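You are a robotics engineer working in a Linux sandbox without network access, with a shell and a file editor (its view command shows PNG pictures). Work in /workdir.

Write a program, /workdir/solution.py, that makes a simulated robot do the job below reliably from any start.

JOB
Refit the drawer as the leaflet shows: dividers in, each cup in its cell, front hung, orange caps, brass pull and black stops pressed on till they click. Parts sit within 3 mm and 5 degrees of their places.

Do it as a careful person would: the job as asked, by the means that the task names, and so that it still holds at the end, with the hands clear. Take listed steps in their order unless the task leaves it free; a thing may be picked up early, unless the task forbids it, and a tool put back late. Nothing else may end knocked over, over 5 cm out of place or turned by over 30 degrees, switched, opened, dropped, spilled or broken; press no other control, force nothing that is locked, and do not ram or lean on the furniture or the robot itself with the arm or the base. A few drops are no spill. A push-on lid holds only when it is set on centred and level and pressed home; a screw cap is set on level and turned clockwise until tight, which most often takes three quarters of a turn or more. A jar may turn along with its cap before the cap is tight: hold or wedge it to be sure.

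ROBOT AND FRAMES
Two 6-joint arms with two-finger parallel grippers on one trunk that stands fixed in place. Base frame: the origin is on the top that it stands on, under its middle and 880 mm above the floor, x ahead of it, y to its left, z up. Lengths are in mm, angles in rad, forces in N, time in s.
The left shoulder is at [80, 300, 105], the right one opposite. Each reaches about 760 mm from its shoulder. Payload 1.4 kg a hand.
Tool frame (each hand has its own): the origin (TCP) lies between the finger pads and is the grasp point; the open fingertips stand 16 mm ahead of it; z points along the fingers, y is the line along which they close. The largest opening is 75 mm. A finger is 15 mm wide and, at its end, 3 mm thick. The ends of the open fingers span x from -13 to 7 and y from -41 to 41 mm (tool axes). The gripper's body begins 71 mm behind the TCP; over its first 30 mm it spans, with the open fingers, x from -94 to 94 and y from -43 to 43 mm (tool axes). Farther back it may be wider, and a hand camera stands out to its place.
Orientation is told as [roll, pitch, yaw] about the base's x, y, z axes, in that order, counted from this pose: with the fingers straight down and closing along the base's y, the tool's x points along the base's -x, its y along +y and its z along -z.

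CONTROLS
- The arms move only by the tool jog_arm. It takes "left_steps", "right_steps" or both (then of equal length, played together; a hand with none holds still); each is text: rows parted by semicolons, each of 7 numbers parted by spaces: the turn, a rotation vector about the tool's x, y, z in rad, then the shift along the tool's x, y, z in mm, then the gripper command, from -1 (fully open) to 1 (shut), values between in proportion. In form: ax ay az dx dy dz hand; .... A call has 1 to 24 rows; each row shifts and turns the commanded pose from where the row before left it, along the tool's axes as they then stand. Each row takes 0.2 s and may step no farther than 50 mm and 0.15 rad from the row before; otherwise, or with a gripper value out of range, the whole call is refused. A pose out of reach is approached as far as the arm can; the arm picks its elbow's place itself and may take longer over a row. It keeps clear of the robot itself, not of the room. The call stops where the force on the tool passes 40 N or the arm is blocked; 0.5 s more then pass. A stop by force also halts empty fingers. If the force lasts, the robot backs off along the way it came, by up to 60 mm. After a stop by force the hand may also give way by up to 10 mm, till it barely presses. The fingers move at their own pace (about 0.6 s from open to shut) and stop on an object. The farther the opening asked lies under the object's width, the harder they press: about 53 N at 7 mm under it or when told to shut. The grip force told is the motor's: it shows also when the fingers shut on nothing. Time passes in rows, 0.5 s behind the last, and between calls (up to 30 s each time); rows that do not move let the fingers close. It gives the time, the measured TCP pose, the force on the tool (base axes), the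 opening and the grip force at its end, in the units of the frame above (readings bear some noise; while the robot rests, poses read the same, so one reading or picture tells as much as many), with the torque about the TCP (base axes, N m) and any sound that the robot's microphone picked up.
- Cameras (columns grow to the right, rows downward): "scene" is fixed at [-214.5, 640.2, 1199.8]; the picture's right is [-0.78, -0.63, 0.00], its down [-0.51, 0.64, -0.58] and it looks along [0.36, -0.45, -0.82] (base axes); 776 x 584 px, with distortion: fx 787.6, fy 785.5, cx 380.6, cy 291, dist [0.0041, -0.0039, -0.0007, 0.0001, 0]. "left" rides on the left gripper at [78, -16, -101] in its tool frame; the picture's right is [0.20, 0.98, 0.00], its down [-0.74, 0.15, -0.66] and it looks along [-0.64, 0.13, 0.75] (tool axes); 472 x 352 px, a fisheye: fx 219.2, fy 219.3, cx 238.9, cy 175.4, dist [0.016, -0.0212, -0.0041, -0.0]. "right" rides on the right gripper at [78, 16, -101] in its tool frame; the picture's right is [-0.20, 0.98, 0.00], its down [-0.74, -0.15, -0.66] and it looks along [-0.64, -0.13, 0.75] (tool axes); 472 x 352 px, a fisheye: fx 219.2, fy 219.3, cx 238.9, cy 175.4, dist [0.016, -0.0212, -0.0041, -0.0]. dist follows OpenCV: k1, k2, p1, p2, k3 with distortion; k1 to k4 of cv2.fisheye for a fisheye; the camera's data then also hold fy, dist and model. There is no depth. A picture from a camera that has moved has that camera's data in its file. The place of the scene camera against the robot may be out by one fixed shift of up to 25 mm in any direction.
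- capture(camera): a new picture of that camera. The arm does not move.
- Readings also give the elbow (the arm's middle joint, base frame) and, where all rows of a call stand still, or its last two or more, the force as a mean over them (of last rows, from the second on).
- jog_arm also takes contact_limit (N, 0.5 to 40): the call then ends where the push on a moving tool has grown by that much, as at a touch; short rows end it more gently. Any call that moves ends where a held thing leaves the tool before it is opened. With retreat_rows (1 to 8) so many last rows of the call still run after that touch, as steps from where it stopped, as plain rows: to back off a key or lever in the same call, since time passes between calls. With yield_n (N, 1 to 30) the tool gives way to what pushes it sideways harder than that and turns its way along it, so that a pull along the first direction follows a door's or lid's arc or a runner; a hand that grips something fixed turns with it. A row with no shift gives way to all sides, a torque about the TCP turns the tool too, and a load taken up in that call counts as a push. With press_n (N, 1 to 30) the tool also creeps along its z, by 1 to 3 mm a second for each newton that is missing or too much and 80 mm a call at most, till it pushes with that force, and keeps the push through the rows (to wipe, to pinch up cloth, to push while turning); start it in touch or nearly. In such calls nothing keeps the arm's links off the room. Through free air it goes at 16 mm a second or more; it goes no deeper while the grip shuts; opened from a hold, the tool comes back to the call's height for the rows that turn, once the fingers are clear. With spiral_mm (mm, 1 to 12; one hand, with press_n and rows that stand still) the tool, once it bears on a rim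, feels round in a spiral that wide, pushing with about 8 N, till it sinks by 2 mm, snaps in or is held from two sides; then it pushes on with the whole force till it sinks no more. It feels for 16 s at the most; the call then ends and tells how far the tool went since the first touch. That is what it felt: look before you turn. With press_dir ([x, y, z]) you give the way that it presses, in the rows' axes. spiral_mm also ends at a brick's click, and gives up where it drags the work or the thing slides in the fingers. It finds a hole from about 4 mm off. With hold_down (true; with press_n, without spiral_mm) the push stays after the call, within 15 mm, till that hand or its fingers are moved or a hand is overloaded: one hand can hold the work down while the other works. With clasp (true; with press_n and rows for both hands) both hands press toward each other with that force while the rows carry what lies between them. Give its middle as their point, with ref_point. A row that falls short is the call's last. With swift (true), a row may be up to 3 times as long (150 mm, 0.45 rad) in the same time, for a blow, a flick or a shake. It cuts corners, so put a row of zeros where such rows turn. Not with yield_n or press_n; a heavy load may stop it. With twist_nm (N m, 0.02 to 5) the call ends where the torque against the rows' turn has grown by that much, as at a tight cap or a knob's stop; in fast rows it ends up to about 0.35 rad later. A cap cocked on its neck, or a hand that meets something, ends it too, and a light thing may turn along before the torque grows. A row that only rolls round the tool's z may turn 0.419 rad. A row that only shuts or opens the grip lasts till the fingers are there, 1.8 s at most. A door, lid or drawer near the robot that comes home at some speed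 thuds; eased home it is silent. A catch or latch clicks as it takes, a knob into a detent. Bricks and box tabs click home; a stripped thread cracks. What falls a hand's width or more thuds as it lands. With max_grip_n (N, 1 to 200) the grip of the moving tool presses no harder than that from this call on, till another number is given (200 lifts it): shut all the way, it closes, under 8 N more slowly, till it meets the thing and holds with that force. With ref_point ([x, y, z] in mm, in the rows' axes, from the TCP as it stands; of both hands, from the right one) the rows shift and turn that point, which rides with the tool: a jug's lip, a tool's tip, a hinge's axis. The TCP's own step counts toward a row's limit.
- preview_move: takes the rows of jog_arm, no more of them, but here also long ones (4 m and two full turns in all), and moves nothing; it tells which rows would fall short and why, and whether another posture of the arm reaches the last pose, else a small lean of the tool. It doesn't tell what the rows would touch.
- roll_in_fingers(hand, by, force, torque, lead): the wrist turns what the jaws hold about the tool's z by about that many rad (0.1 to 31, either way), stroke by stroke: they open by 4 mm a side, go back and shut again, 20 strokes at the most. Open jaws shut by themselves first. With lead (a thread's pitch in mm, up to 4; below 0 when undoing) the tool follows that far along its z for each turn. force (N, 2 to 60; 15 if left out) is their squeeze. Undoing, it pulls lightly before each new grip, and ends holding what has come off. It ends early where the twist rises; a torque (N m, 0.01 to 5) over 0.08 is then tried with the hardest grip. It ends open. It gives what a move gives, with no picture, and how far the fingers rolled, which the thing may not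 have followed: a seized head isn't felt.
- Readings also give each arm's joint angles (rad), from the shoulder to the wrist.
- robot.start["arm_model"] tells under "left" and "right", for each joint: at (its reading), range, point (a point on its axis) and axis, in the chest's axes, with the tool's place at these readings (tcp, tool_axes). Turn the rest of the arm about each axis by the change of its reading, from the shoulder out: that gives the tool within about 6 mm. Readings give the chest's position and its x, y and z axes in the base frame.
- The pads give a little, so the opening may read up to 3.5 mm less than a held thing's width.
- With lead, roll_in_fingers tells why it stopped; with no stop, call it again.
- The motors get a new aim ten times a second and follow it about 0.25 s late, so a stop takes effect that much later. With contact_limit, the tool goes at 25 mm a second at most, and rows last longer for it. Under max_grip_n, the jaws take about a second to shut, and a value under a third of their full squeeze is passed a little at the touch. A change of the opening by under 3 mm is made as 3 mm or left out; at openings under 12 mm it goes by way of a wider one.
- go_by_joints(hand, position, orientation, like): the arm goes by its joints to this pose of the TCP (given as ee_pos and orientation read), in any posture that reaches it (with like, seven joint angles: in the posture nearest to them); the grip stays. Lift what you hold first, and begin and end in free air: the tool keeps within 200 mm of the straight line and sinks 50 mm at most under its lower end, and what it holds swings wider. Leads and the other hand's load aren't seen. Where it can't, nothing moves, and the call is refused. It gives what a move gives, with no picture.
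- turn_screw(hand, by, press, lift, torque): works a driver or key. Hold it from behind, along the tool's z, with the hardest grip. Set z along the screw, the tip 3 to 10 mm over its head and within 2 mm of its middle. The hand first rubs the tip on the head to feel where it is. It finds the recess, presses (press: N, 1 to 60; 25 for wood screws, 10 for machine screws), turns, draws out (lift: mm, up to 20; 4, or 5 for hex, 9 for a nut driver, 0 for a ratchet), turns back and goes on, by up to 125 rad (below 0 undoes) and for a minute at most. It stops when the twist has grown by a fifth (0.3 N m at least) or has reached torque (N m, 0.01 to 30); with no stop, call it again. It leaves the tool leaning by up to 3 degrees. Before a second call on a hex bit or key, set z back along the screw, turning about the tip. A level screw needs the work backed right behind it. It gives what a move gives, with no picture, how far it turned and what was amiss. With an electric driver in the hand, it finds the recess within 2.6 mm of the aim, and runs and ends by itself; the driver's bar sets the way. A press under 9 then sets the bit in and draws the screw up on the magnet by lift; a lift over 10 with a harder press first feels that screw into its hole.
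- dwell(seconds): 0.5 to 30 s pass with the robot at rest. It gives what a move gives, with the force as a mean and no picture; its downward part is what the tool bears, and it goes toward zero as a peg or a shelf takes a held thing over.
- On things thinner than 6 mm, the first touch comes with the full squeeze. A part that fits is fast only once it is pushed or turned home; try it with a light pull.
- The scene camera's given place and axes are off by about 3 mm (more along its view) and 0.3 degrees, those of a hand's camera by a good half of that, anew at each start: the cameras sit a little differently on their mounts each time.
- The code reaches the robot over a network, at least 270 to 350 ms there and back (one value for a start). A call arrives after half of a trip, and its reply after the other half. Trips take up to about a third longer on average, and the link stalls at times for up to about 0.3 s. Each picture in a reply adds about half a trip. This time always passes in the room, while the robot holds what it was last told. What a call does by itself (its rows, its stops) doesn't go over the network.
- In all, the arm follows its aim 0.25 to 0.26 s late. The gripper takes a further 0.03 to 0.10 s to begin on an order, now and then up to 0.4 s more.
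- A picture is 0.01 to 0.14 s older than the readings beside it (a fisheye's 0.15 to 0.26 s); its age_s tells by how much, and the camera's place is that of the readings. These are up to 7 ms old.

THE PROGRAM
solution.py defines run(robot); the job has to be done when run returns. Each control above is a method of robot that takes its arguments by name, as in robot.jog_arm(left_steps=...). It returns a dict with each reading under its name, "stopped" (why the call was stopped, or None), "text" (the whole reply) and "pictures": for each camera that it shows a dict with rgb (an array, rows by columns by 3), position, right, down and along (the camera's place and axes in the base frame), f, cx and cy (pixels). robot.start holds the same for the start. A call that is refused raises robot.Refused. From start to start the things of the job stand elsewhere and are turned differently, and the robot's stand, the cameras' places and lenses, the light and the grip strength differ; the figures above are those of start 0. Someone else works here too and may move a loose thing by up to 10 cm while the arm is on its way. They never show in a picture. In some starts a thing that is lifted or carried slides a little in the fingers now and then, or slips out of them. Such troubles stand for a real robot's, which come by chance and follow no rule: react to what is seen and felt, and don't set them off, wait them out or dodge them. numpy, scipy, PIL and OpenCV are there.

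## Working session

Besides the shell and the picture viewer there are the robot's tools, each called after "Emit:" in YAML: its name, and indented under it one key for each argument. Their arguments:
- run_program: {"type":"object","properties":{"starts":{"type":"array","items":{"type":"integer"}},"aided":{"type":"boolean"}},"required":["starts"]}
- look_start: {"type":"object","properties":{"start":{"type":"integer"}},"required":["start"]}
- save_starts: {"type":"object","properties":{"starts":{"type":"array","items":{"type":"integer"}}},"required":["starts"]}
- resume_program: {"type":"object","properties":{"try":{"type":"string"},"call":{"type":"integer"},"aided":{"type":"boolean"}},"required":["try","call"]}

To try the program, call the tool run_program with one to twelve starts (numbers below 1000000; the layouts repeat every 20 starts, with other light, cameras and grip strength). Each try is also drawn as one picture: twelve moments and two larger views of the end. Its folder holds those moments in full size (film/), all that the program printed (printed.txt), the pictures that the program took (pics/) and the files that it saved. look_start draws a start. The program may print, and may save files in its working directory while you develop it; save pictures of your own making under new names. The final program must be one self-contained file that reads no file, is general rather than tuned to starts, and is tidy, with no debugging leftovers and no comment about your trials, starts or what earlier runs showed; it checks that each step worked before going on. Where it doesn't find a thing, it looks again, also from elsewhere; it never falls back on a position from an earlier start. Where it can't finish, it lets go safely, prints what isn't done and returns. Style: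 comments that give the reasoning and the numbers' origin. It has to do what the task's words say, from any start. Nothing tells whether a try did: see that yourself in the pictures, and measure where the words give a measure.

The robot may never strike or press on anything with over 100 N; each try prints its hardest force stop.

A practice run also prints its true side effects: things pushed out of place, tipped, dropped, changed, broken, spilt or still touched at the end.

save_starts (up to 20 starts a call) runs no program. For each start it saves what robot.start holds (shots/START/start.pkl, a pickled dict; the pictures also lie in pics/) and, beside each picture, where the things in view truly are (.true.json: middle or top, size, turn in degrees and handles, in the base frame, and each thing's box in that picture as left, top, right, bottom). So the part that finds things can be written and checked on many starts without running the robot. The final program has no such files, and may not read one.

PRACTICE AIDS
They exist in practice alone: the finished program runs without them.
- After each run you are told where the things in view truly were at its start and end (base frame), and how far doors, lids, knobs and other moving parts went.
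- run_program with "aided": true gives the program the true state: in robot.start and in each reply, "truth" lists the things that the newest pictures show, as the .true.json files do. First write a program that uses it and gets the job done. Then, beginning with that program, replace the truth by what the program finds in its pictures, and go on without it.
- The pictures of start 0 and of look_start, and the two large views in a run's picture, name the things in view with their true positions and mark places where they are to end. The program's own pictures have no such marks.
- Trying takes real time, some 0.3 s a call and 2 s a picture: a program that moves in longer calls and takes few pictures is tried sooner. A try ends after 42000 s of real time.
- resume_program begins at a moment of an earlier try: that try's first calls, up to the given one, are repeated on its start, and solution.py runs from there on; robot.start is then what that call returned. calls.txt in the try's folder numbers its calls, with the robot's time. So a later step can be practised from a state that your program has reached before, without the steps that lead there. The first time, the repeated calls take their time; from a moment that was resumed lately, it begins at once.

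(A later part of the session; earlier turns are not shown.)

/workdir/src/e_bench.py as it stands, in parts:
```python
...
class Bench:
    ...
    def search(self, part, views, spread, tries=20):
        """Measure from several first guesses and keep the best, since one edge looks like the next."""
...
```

```bash
cd /workdir && cat > dev/lowers.py <<'E'
# z trace of each lowering
import sys,re,glob
for d in sorted(glob.glob('runs/%s*'%sys.argv[1])):
    part='';tr=[];last=''
    for l in open(d+'/out.txt'):
        m=re.search(r'grip (l|r)\w+ (.*?) pick',l)
        if m: part=m[1]+' '+m[2]; tr=[]
        m=re.search(r'follow . push (\S+) err .* xyz \[(.*)\] z (\S+)(?: Fz (\S+))?',l)
        if m: x=[float(v) for v in m[2].split()]; tr.append('%s(%.0f,%.0f,%.0f)%s'%(m[3],x[0],x[1],x[2],'F'+m[4] if m[4] else ''))
        if 'STIR' in l: tr.append('S')
        if 'ALIGN' in l: tr=[]
        if 'SINK' in l and re.search(sys.argv[2],part) and (len(sys.argv)>3 or 'S' in tr or 'False' in l): print(d[-2:],l.split()[0][1:],part[:7],' '.join(tr),'ok' if 'True' in l else 'NO')
E
python3 dev/lowers.py 020 "short|cup" | sed 's/-0\([,)]\)/0\1/g'; python3 dev/lowers.py 020 "cap|pull|front" all | sed 's/-0\([,)]\)/0\1/g'; grep -h -B1 -A1 "heard" runs/020*/out.txt | grep -A1 heard | grep follow | cut -c1-150
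```

```text
48 175 l short 83.2(-2,-1,4)F4 S 76.3(0,0,-4)F-3 59.3(0,0,-4)F1 42.8(0,0,-4)F1 28.9(0,1,-1)F2 ok
48 212 l short 83.8(2,-1,5)F2 S 82.3(-2,1,0)F-2 NO
48 221 l short 83.1(2,0,4)F3 S 83.2(1,3,1)F-2 NO
48 243 l short 82.7(-2,-1,4)F3 S 77.2(-1,0,-3)F-2 62.7(-1,0,-1)F2 48.5(-1,0,-1)F1 36.5(-1,0,2)F0 31.4(-1,1,1)F1 ok
48 286 l short 82.8(2,-1,4)F1 S 81.0(-1,0,0)F-3 67.9(-1,0,1)F1 55.3(0,0,1)F1 43.0(0,0,2)F0 31.4(0,0,1)F0 ok
48 328 l short 76.7(-1,0,-2)F1 61.3(0,0,-2)F1 45.5(0,0,-2)F1 33.4(0,0,2)F5 33.2(0,0,3)F5 S 32.1(1,0,2)F1 31.8(0,0,2)F5 ok
48 406 r red c 77.7(1,0,0)F2 66.5(0,-2,3)F4 64.2(1,-2,12)F9 S 60.2(-1,-1,-2)F-2 42.8(0,-1,-4)F1 30.7(0,-1,1)F1 ok
48 443 r yello 78.2(0,-1,0)F1 66.3(0,-2,2)F7 63.1(0,0,11)F10 S 56.2(1,2,-4)F-2 40.3(0,1,-2)F2 31.0(0,1,1)F2 ok
49 333 r blue  78.0(0,0,0)F2 65.0(0,-1,1)F6 64.5(0,-2,13)F6 S 61.0(-2,-1,-1)F-1 44.9(-2,-1,-3)F0 30.1(-1,-1,-1)F2 ok
49 408 r yello 76.9(0,-1,-1)F2 65.5(-1,-2,2)F7 61.7(0,0,10)F11 61.0(0,0,13)F13 S 53.8(0,2,-5)F-2 37.1(0,1,-3)F1 30.5(0,2,0)F7 ok
49 448 r white 78.5(2,-1,1)F1 66.1(0,-1,1)F5 64.4(1,-2,12)F11 S 59.2(-1,0,-3)F-2 43.1(-1,-1,-2)F0 30.9(-1,-1,1)F2 ok
50 203 l short 83.3(-1,-1,4)F1 S 78.6(-1,0,-2)F-2 63.8(-1,0,-2)F1 50.6(0,0,0)F1 38.6(0,0,2)F1 32.1(0,0,2)F1 ok
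50 322 r blue  77.7(0,0,0)F2 67.3(-1,-2,4)F4 65.2(0,-2,12)F8 S 61.4(-2,-1,-2)F-2 46.1(-2,-1,-2)F1 32.0(-2,-1,0)F1 ok
51 328 r blue  76.8(1,0,-1)F2 66.7(-1,-3,4)F5 64.9(0,-2,12)F11 S 58.2(-2,-2,-4)F-2 41.4(-2,-2,-3)F1 30.8(-1,-1,1)F5 ok
53 318 r blue  78.0(0,0,0)F1 66.4(-1,-2,2)F4 65.5(0,-2,13)F10 S 60.6(-2,-2,-2)F-2 45.3(-2,-1,-2)F1 32.1(-1,-1,1)F0 ok
53 358 r red c 78.4(1,0,1)F0 66.1(-1,-3,2)F4 63.8(1,-2,11)F11 S 55.7(-1,-1,-6)F-2 38.8(-1,-1,-3)F1 30.7(0,-1,1)F3 ok
53 396 r yello 77.3(1,-1,0)F1 66.7(0,-2,3)F4 62.2(1,1,9)F13 62.0(1,1,13)F14 S 55.1(0,2,-5)F-2 39.6(0,1,-2)F1 30.6(0,1,1)F5 ok
49 512 r front 41.9(-3,-2,7)F6 S 43.3(-1,-1,4)F0 NO
49 520 r front 41.8(-2,-1,7)F3 S 41.8(-2,-4,2)F-4 NO
49 534 r front 41.4(-1,-2,6)F6 S 38.1(-1,2,-1)F-5 NO
49 552 r front 41.3(-2,-1,6)F7 S 36.6(-1,3,-2)F-2 31.5(-1,3,2)F1 31.1(-1,3,2)F2 S 32.1(-1,3,1)F-3 NO
49 571 r front 35.1(-2,0,0)F-2 28.3(-1,0,-1)F0 ok
49 621 r orang 93.8(0,0,1)F2 ok
49 682 r orang 92.5(0,1,0)F2 ok
49 738 l orang 93.4(1,1,0)F1 ok
50 501 r front 35.0(-3,-1,0)F-2 30.9(-1,-1,2)F1 ok
50 535 r orang 100.5(1,-1,8)F7 S 93.1(0,1,-4)F-1 ok
50 576 r orang 96.0(0,0,3)F1 S 91.6(-1,-5,-1)F-3 ok
50 609 r orang 111.0(0,1,18)F12 S 102.6(-1,-7,-5)F2 NO
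50 626 r orang 115.0(0,1,22)F16 S 106.9(3,-6,-5)F1 NO
50 643 r orang 118.5(1,1,25)F24 S 110.5(4,-2,-5)F5 NO
50 660 r orang 113.0(6,-2,20)F24 S 108.1(6,-1,-2)F12 NO
51 505 r front 36.3(-2,-1,1)F-1 29.5(-1,0,0)F-0 ok
51 541 r orang 100.4(0,0,7)F5 S 92.9(-1,1,-4)F-2 ok
51 627 l orang 93.2(2,0,0)F1 ok
53 489 r front 35.4(-2,0,0)F-3 28.1(-1,-1,-1)F-2 ok
53 520 r orang 93.3(0,0,0)F2 ok
53 566 r orang 92.1(0,0,-1)F1 ok
53 606 r brass 105.9(0,0,0)F1 ok
[626 1262s]   follow r push 22 err [ 0 -2  3 -8  2  1] xyz [ 1.   0.7 -0.7  3.9 -5.7 -1.3] z 87.9 Fz 18
[743 1519s]   follow l push 22 err [ 1  9 -1  2  3  0] xyz [ 0.1  0.3 -1.6  9.3  4.9 -0.3] z 87.0 Fz 20
[538 1090s]   follow r push 14 err [ 0 -2 -7  6  1  0] xyz [ 0.4  0.2  2.2  1.6 -3.5  0.7] z 90.8 Fz 21
[545 1104s]   follow r push 18 err [ 2 -2 -3  4 -3 -1] xyz [-0.9  0.6  1.1  2.8  1.4  3.8] z 89.7 Fz 19
[633 1294s]   follow l push 26 err [-2  3  2 -8  3 -1] xyz [ 1.8 -0.5 -1.1 -0.6 -4.5  1.7] z 87.5 Fz 23
[527 1111s]   follow r push 30 err [-1  7  5  1  3  0] xyz [ -0.4  -1.6  -2.8 -11.3   6.9  -1.6] z 85.8 Fz 28
[571 1194s]   follow r push 22 err [ 0  7 -2  3  2 -1] xyz [ 0.4 -0.6 -2.8 -9.4  1.1 -0.5] z 85.7 Fz 17
[613 1276s]   follow r push 30 err [ 2  2 11 -4  2  2] xyz [-1.  -1.4 -3.1 -8.9  1.4  0.1] z 100.9 Fz 24
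```

```bash
cd /workdir && wc -l src/*.py && cat src/a_geometry.py src/b_kit.py
```

```text
  177 src/a_geometry.py
  236 src/b_kit.py
  214 src/c_vision.py
  361 src/d_arm.py
  267 src/e_bench.py
  291 src/f_skills.py
   76 src/g_job.py
 1622 total
import itertools

import cv2
import numpy as np
from scipy.fft import fft2, ifft2
from scipy.ndimage import gaussian_filter1d, maximum_filter, uniform_filter1d
from scipy.spatial.transform import Rotation

inv = np.linalg.inv
norm = np.linalg.norm
RNG = np.random.default_rng(0)
SIDES = (-1, 1)


class Setback(Exception):
    """A step did not work; the caller may look again and try anew."""


# ---------------------------------------------------------------- poses
# Poses are 4 x 4 matrices, and most helpers also take stacks of them.

def frame(shift=(0, 0, 0), turn=(0, 0, 0)):
    """The pose with this shift and this rotation vector."""
    shift, turn = np.broadcast_arrays(np.asarray(shift, float), np.asarray(turn, float))
    pose = np.zeros(shift.shape[:-1] + (4, 4))
    rotation = Rotation.from_rotvec(turn.reshape(-1, 3).copy())
    pose[..., :3, :3] = rotation.as_matrix().reshape(shift.shape + (3,))
    pose[..., :3, 3] = shift
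    pose[..., 3, 3] = 1
    return pose


def upright(x, y, z, yaw=0.0):
    return frame((x, y, z), (0, 0, yaw))


def raised(pose, height):
    return frame((0, 0, height)) @ pose


def turn_of(matrix):
    return Rotation.from_matrix(matrix.reshape(-1, 3, 3)).as_rotvec().reshape(matrix.shape[:-1])


def gap(a, b):
    """Shift and turn, in the outer frame's axes, that take pose a to pose b."""
    turn = turn_of(b[..., :3, :3] @ np.swapaxes(a[..., :3, :3], -1, -2))
    return np.concatenate([b[..., :3, 3] - a[..., :3, 3], turn], -1)


def motion(step, centre):
    """The rigid motion that turns by step[3:] about centre and shifts by step[:3]."""
    return frame(centre + step[:3], step[3:]) @ frame(-centre)


def straight(a, b):
    """Poses on the straight way from a to b, at most 8 mm apart; a itself is left out."""
    step = gap(a, b)
    shares = np.linspace(0, 1, int(norm(step[:3]) / 8) + 2)[1:, None]
    return frame(a[:3, 3] + shares * step[:3], shares * step[3:]) @ frame(-a[:3, 3]) @ a


def unit(vectors):
    return vectors / norm(vectors, axis=-1, keepdims=True)


def carry(pose, points):
    return points @ np.swapaxes(pose[..., :3, :3], -1, -2) + pose[..., None, :3, 3]


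DOWN = frame(turn=(0, np.pi, 0))        # the tool with its fingers straight down


def hand_pose(point, yaw, tilt):
    """Fingers down, leaning about their closing line so that they point away from the camera."""
    return (frame(point, np.multiply.outer(yaw, (0, 0, 1)))
            @ frame(turn=np.multiply.outer(tilt, (0, -1, 0))) @ DOWN)


# ---------------------------------------------------------------- things

class Thing:
    """A rigid body: edges to match in pictures, and blocks that hide and obstruct."""

    def __init__(self, name):
        self.name = name
        self.pose = np.eye(4)
        self.lines = np.zeros((0, 2, 3))    # short straight pieces of its edges
        self.posts = []                     # round uprights (ends, radius): their outline depends on the eye
        self.blocks = np.zeros((0, 6, 4))   # convex solids, six planes each
        self.corners = np.zeros((0, 8, 3))
        self.skin = np.zeros((0, 3))        # points along the blocks' edges

    def line(self, *points):
        """Edges through the points, in pieces short enough to look straight in a fisheye."""
            ends = np.linspace(a, b, max(1, round(norm(np.subtract(a, b)) / 12)) + 1)
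            self.lines = np.concatenate([self.lines, np.stack([ends[:-1], ends[1:]], 1)])

    def ring(self, x, y, z, radius):
        angles = np.linspace(0, 2 * np.pi, 13 if radius > 5 else 7)
        reach = radius / np.cos(angles[1] / 2)      # so that each piece touches the circle
        self.line(*[(x + reach * np.cos(a), y + reach * np.sin(a), z) for a in angles])

    def block(self, xs, ys, zs, end_xs=None, end_ys=None, spacing=12):
        """A box; with end_xs or end_ys it tapers to these ranges at its second z."""
        ranges = (xs, ys), (end_xs or xs, end_ys or ys)
        corners = np.array([(ranges[k][0][i], ranges[k][1][j], zs[k])
                            for i, j, k in np.ndindex(2, 2, 2)], float).reshape(2, 2, 2, 3)
        middle = corners.mean((0, 1, 2))
        planes, skin = [], [self.skin]
        for axis in range(3):
            faces = np.moveaxis(corners, axis, 0).reshape(2, 4, 3)
            for face in faces:
                normal = np.cross(face[3] - face[0], face[2] - face[1])
                normal *= np.sign(normal @ (face[0] - middle)) / norm(normal)
                planes.append([*normal, -normal @ face[0]])
            skin += [np.linspace(a, b, int(norm(a - b) / spacing) + 2) for a, b in zip(*faces)]
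        self.blocks = np.concatenate([self.blocks, [planes]])
        self.corners = np.concatenate([self.corners, corners.reshape(1, 8, 3)])
        skin = np.concatenate(skin)
        self.skin = skin[np.unique(np.round(skin / 2), axis=0, return_index=True)[1]]

    def box(self, xs, ys, zs):
        """A block with all its edges."""
        self.block(xs, ys, zs)
        for z in zs:
            self.line(*[(xs[i], ys[j], z) for i, j in ((0, 0), (0, 1), (1, 1), (1, 0), (0, 0))])
        for x, y in itertools.product(xs, ys):
            self.line((x, y, zs[0]), (x, y, zs[1]))

    def post(self, x, y, zs, radius):
        self.posts.append((np.array([(x, y, z) for z in zs]), radius))
        half = 0.7 * radius                         # a square inside the circle
        self.block((x - half, x + half), (y - half, y + half), zs)

    def edges(self, eye):
        """Its edge pieces in the kit's frame, with the posts' outlines as seen from eye."""
        eye = carry(inv(self.pose), eye[None])[0]
        pieces = [self.lines]
        for ends, radius in self.posts:
            x, y, _ = eye - ends.mean(0)
            spread = np.arccos(radius / max(np.hypot(x, y), radius))
            pieces += [[ends + (radius * np.cos(a), radius * np.sin(a), 0)]
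                       for a in np.arctan2(y, x) + np.array([-spread, spread])]
        return carry(self.pose, np.concatenate(pieces))

    def solids(self):
        return self.blocks @ inv(self.pose)


def solids_of(things):
    return np.concatenate([thing.solids() for thing in things])


def room(points, solids):
    """For each point its distance from the nearest solid, a little short at corners."""
    planes = np.swapaxes(solids, 0, 1).astype(np.float32)
    flat = points.reshape(-1, 3).astype(np.float32)
    outside = flat @ planes[0, :, :3].T + planes[0, :, 3]
    for plane in planes[1:]:
        np.maximum(outside, flat @ plane[:, :3].T + plane[:, 3], out=outside)
    return outside.min(1).reshape(points.shape[:-1])


def hidden(points, eye, solids):
    """Which points lie behind a solid. These shrink a little, so as not to hide their own edges."""
    enter = np.zeros((len(points), len(solids)), np.float32)
    leave = np.ones_like(enter)
    for plane in np.swapaxes(solids, 0, 1):
        here = (points @ plane[:, :3].T + plane[:, 3] + 0.15).astype(np.float32)
        fall = here - (plane[:, :3] @ eye + plane[:, 3] + 0.15).astype(np.float32)
        cut = here / np.where(np.abs(fall) < 1e-6, 1e-6, fall)
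        enter = np.where(fall > -1e-6, np.maximum(enter, cut), enter)
        leave = np.where(fall > -1e-6, leave, np.minimum(leave, cut))
    return (enter < leave).any(1)


# ---------------------------------------------------------------- the kit
# Sizes are the kit's own, in mm. The kit's frame has its origin on the table under the
# drawer's middle, x toward the drawer's back and z up.

BOARD, FLOOR, RIM = 16.0, 30.0, 85.8        # heights: work board, drawer floor, wall tops
BOARD_MIDDLE, BOARD_HALF = np.array([43, 0]), np.array([190, 430])
LONG_GROOVES, SHORT_GROOVES = (34, -34), (-90, -30, 30, 90)
FRONT_STUDS = [(-87, -126), (-87, 126)]
BACK_STUDS = [(108, -120), (108, 120)]
FRONT_STUD_TOP, BACK_STUD_TOP = 99.0, 95.0

# The parts' colours in the hand cameras, as logarithms: red over green, blue over green, brightness.
COLOURS = dict(red=(1.07, -0.13, 4.0), blue=(-0.46, 0.54, 4.0), yellow=(0.3, -1.1, 4.3),
               white=(0.05, -0.08, 4.9), orange=(0.47, -0.58, 4.9), black=(0.08, -0.04, 4.1),
               brass=(0.24, -0.64, 4.8), sage=(-0.03, -0.12, 5.2), walnut=(0.33, -0.27, 4.4))
COLOUR_SCATTER = np.array([0.08, 0.1, 0.35])


def spans(half, cuts, width):
    """What is left of -half..half between cuts of this width."""
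    ends = [-half] + [c + s * width / 2 for c in sorted(cuts) for s in SIDES] + [half]
    return list(zip(ends[::2], ends[1::2]))


def make_drawer():
    """200 x 300 inside; 8 mm walls lined with 4 mm plates, whose 6.6 mm gaps are the grooves."""
    drawer = Thing("drawer")
    outline = [(112, 162), (112, -162), (-112, -162), (-112, 162), (112, 162)]
    for z in (24, RIM):
        drawer.line(*[(x, y, z) for x, y in outline])
    drawer.block((-112, 112), (-162, 162), (BOARD, FLOOR))
    for x, y in outline[1:]:
        drawer.line((x, y, 24), (x, y, RIM))
    for s in SIDES:
        drawer.block((104 * s, 112 * s), (-162, 162), (FLOOR, RIM))
        drawer.block((-112, 112), (154 * s, 162 * s), (FLOOR, RIM))
        for a, b in spans(150, SHORT_GROOVES, 6.6):
            drawer.block((100 * s, 104 * s), (a, b), (FLOOR, RIM - 2))
            drawer.line((100 * s, a, RIM - 5), (100 * s, a, FLOOR), (100 * s, b, FLOOR),
                        (100 * s, b, RIM - 5))
            drawer.line((100 * s, a + 3, RIM), (100 * s, b - 3, RIM))
        for a, b in spans(100, LONG_GROOVES, 6.6):
            drawer.block((a, b), (150 * s, 154 * s), (FLOOR, RIM - 2))
            drawer.line((a, 150 * s, RIM - 5), (a, 150 * s, FLOOR), (b, 150 * s, FLOOR),
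                        (b, 150 * s, RIM - 5))
            drawer.line((a + 3, 150 * s, RIM), (b - 3, 150 * s, RIM))
        # The corner blocks that carry the front's studs.
        drawer.block((-100, -75), (114 * s, 150 * s), (FLOOR, RIM))
        drawer.line((-75, 114 * s, FLOOR), (-75, 114 * s, RIM))
        for z in (FLOOR, RIM):
            drawer.line((-100, 114 * s, z), (-75, 114 * s, z), (-75, 150 * s, z))
    for x, y in FRONT_STUDS:
        drawer.post(x, y, (RIM, FRONT_STUD_TOP - 2), 2.9)
    for x, y in BACK_STUDS:
        drawer.post(x, y, (RIM, BACK_STUD_TOP - 2), 2.9)
    return drawer


def make_board():
    """The work board with the blocks that hold the drawer and the leaflet's plinth."""
    board = Thing("board")
    board.block((-147, 210), (-430, 430), (0, BOARD))
    board.line((-147, -430, BOARD), (-147, 430, BOARD))
    board.block((-1000, 1000), (-1000, 1000), (-50, 0))
    board.block((124, 300), (-199.3, 199.3), (BOARD, 60))
    for s in SIDES:
        board.line((124, 199.3 * s, 60), (124, 199.3 * s, BOARD), (200, 199.3 * s, BOARD))
        board.box((-87, -37), (162 * s, 174.3 * s), (BOARD, 40.5))
        board.box((43, 93), (162 * s, 174.3 * s), (BOARD, 40.5))
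        board.block((-122, -112), (85 * s, 135 * s), (BOARD, 25))
    return board


def make_leaflet():
    """It leans back by 30 degrees; its frame has z up the sheet and x into it."""
    leaflet = Thing("leaflet")
    leaflet.block((0, 10), (-210.8, 210.8), (0, 300))
    leaflet.line((0, -210.8, 280), (0, -210.8, 0), (0, 210.8, 0), (0, 210.8, 280))
    leaflet.pose = frame((127.2, 0, 64.5), (0, np.pi / 6, 0))
    return leaflet


def make_hand(opening):
    """A gripper in its tool frame: wedge fingers that flare on the side away from the camera."""
    hand = Thing("hand")
    for s in SIDES:
        def across(thickness):
            return s * opening / 2, s * (opening / 2 + thickness)
        hand.block((-6, 5), across(3), (16, 0), (-13, 7), across(6), spacing=6)
        hand.block((-13, 7), across(6), (0, -45), (-47, 10), across(19), spacing=8)
        hand.block((-47, 10), across(19), (-45, -72), (-94, 11), across(27), spacing=20)
    hand.block((-94, 3), (-46, 46), (-72, -100), spacing=30)
    hand.block((-76, -12), (-32, 32), (-100, -260), spacing=60)
    return hand


class Part(Thing):
    """A thing to fit. Its frame has z up and its origin in the middle of its underside."""

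    def __init__(self, name, size, colour):
        super().__init__(name)
        self.size, self.colour = np.array(size, float), COLOURS[colour]
        # Errors of place are judged at its marks, and its colour at its patches.
        self.marks = np.array([(i, j, 0) for i in SIDES for j in SIDES]) * self.size / 2
        self.patches = np.vstack([self.marks * share for share in (0, 0.25, 0.5)]) + (0, 0, size[2])
        self.turns = (0, np.pi)         # turns about z that leave it looking the same
        self.squeeze = 200              # N; 200 is the full grip
        self.weight = 0.3               # N
        self.stands = (0,)              # how far above the board it may be stored
        self.holders = Thing("holders")     # what it is stored in, which stays behind
        self.movable = False            # it stands free, so that someone may shift it
        self.push_fit = False
        self.grips = []                 # tool pose in its frame, width between the pads, tilt
        self.lift = size[2] + 22        # so far up it is clear of its neighbours
        self.gate = RIM - FLOOR         # how far above its place it may first catch on something
        self.entry = None               # poses against its place: it arrives, is measured, goes in
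        self.found = False              # its pose is known well enough to keep clear of it
        self.known = False              # its pose is measured and it has not been touched since
        self.goes = 0                   # how often it was tried in vain in the present grip
        self.snapped = False            # it was heard to snap home
        self.placed = False

    def add_grips(self, height, ahead, widths, tilts):
        """Grips from above. The point of the pads that is so far ahead of the tool's origin
        comes to this height; widths maps the hand's yaw to the part's width that way."""
        self.grips += [(hand_pose((0, 0, height), yaw, tilt) @ frame((0, 0, -ahead)), width, tilt)
                       for yaw, width in widths.items() for tilt in tilts]

    def set_entry(self, *waypoints):
        """Waypoints are a shift along its x, a height over the gate, and a dip of its x end."""
        self.entry = np.array([frame((x, 0, self.gate + z), (0, dip, 0)) for x, z, dip in waypoints])


def make_divider(name, length, notches, notch_z):
    """6 x 36 mm strips with 6.6 mm notches that reach half way, from notch_z."""
    part = Part(name, (length, 6, 36), "walnut")
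    part.block((-length / 2, length / 2), (-3, 3), (18, 36 - notch_z))
    for y in (-3, 3):
        part.line((-length / 2, y, notch_z), (-length / 2, y, 36 - notch_z),
                  (length / 2, y, 36 - notch_z), (length / 2, y, notch_z))
    for a, b in spans(length / 2, notches, 6.6):
        part.block((a, b), (-3, 3), (18, notch_z))
        part.line(*[(x, y, notch_z) for x, y in ((a, -3), (b, -3), (b, 3), (a, 3), (a, -3))])
    for x, y in itertools.product(notches, (-3, 3)):
        part.line((x - 3.3, y, notch_z), (x - 3.3, y, 18), (x + 3.3, y, 18), (x + 3.3, y, notch_z))
    for s in SIDES:
        part.line((s * length / 2, -3, 36 - notch_z), (s * length / 2, 3, 36 - notch_z))
    part.patches[:, 2] -= 6
    part.add_grips(27, 0, {0: 6, np.pi: 6}, (0.18, 0.26, 0.35, 0.44, 0.53, 0.62))
    # Level, it has only 1 mm to spare at either end. So one end goes in first, aimed at the
    # middle of its 4 mm deep groove, and is pushed to that groove's bottom to clear the other.
    dip = 12 / length
    part.set_entry((-1, 32, dip), (-1, 12, dip), (-1, 0, dip), (2.5, 0, dip), (2.5, -7, 0))
    return part


def make_cup(colour):
    """Thin-walled, with rounded corners; it narrows by 2.8 mm a side toward its foot."""
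    part = Part(colour + " cup", (60, 52, 52), colour)
    for x, y in ((30, 22), (26, 26)):
        part.block((2.8 - x, x - 2.8), (2.8 - y, y - 2.8), (0, 51), (-x, x), (-y, y))
    for x, y, z in ((30.3, 26.3, 52), (27.8, 23.8, 52), (27.3, 23.3, 0)):
        for s in SIDES:
            part.line((4 - x, s * y, z), (x - 4, s * y, z))
            part.line((s * x, 4 - y, z), (s * x, y - 4, z))
    for i, j in itertools.product(SIDES, SIDES):
        ends = np.linspace((23.4 * i, 19.4 * j, 2), (26.2 * i, 22.2 * j, 50), 4)
        part.posts += [(ends[k:k + 2], 4) for k in range(3)]
    part.squeeze, part.movable = 14, True
    # The fingertips stay above the dividers, whose tops are 16 mm under a seated cup's rim.
    part.add_grips(47, 10, {0: 52, np.pi: 52, np.pi / 2: 60, -np.pi / 2: 60}, (0, 0.15, 0.3, 0.45, 0.6))
    part.set_entry((0, 26, 0), (0, 6, 0), (0, -8, 0))
    return part


def make_plug(name, colour, diameter, height, bevel, stud):
    """A cap or a stop: round, with a hole from below."""
    part = Part(name, (diameter, diameter, height), colour)
    part.post(0, 0, (0.5, height - bevel), diameter / 2)
    part.ring(0, 0, 0.3, diameter / 2)
    part.ring(0, 0, height - bevel / 2, (diameter - bevel) / 2)
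    part.marks = np.array([(0, 0, 0), (0, 0, height)])
    part.turns = np.arange(12) * np.pi / 6
    part.weight, part.movable, part.push_fit = 0.05, True, True
    # The fingertips stay 4 mm above its underside, so that they don't land before it is home.
    part.add_grips(9.5, 11, {yaw: diameter for yaw in part.turns}, (0, 0.15, 0.3, 0.45, 0.6))
    part.gate = stud
    part.set_entry((0, 32, 0), (0, 5, 0), (0, -6, 0))
    return part


BRACKET_UNDERSIDE, BRACKET_TOP = 56.8, 59.6     # above the front's lower edge


def make_front():
    """The front panel, with two brackets toward x and two pins for the pull."""
    part = Part("front", (18, 360, 85), "sage")
    part.box((-9, 9), (-180, 180), (0, 85))
    for s in SIDES:
        part.box((9, 44), (115 * s, 137 * s), (BRACKET_UNDERSIDE, BRACKET_TOP))
        part.box((9, 11.5), (115 * s, 137 * s), (BRACKET_TOP, 77))
        part.ring(34, 126 * s, BRACKET_TOP, 3.4)
        part.post(0, 22 * s, (85, 91), 2)
        part.holders.block((-15, 15), (86 * s, 104 * s), (0, 26))
    part.turns, part.weight = (0,), 3.0
    # The fingertips stay above the drawer's front wall, which ends 28 mm under the hung front's top.
    part.add_grips(78, 0, {np.pi / 2: 18, -np.pi / 2: 18}, (0, 0.15, 0.3, 0.45))
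    # It comes from ahead of the drawer and is laid against its wall, which squares it to the studs.
    part.lift, part.gate = 45, FRONT_STUD_TOP - RIM
    part.set_entry((-22, 18, 0), (-4, 6, 0), (2, 5, 0), (2, -7, 0))
    return part


PULL_HOLES, PULL_SEAT = 6.8, 10.0       # where its holes are in x, and its seat above its lips' ends


def make_pull():
    """A channel with 2.5 mm lips. Its thick half, with two holes, lies on the front's top edge."""
    part = Part("brass pull", (40.4, 72, 15.6), "brass")
    part.block((-20.2, 20.2), (-36, 36), (13, 15.6))
    part.block((-2.5, 20.2), (-36, 36), (PULL_SEAT, 15.6))
    profile = [(-20.2, 15.6), (-20.2, 0), (-17.7, 0), (-17.7, 13), (-2.5, 13), (-2.5, PULL_SEAT),
               (17.7, PULL_SEAT), (17.7, 0), (20.2, 0), (20.2, 15.6), (-20.2, 15.6)]
    for s in SIDES:
        part.block((17.7 * s, 20.2 * s), (-36, 36), (0, 13))
        part.line(*[(x, 36 * s, z) for x, z in profile])
        part.ring(PULL_HOLES, 22 * s, 15.6, 2.6)
        for z in (0, 15.6):
            part.line((20.2 * s, -36, z), (20.2 * s, 36, z))
    part.holders.block((-2, 16), (-30, 30), (-6, PULL_SEAT))
    part.turns, part.weight, part.stands, part.push_fit = (0,), 1.0, (6, 0), True
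    part.add_grips(8, 9, {np.pi / 2: 40.4, -np.pi / 2: 40.4}, (-0.3, -0.15, 0, 0.15, 0.3))
    part.gate = 7                       # the pins stand 7 mm over the hung front
    part.set_entry((0, 25, 0), (0, 8, 0), (0, -5, 0))
    return part
```

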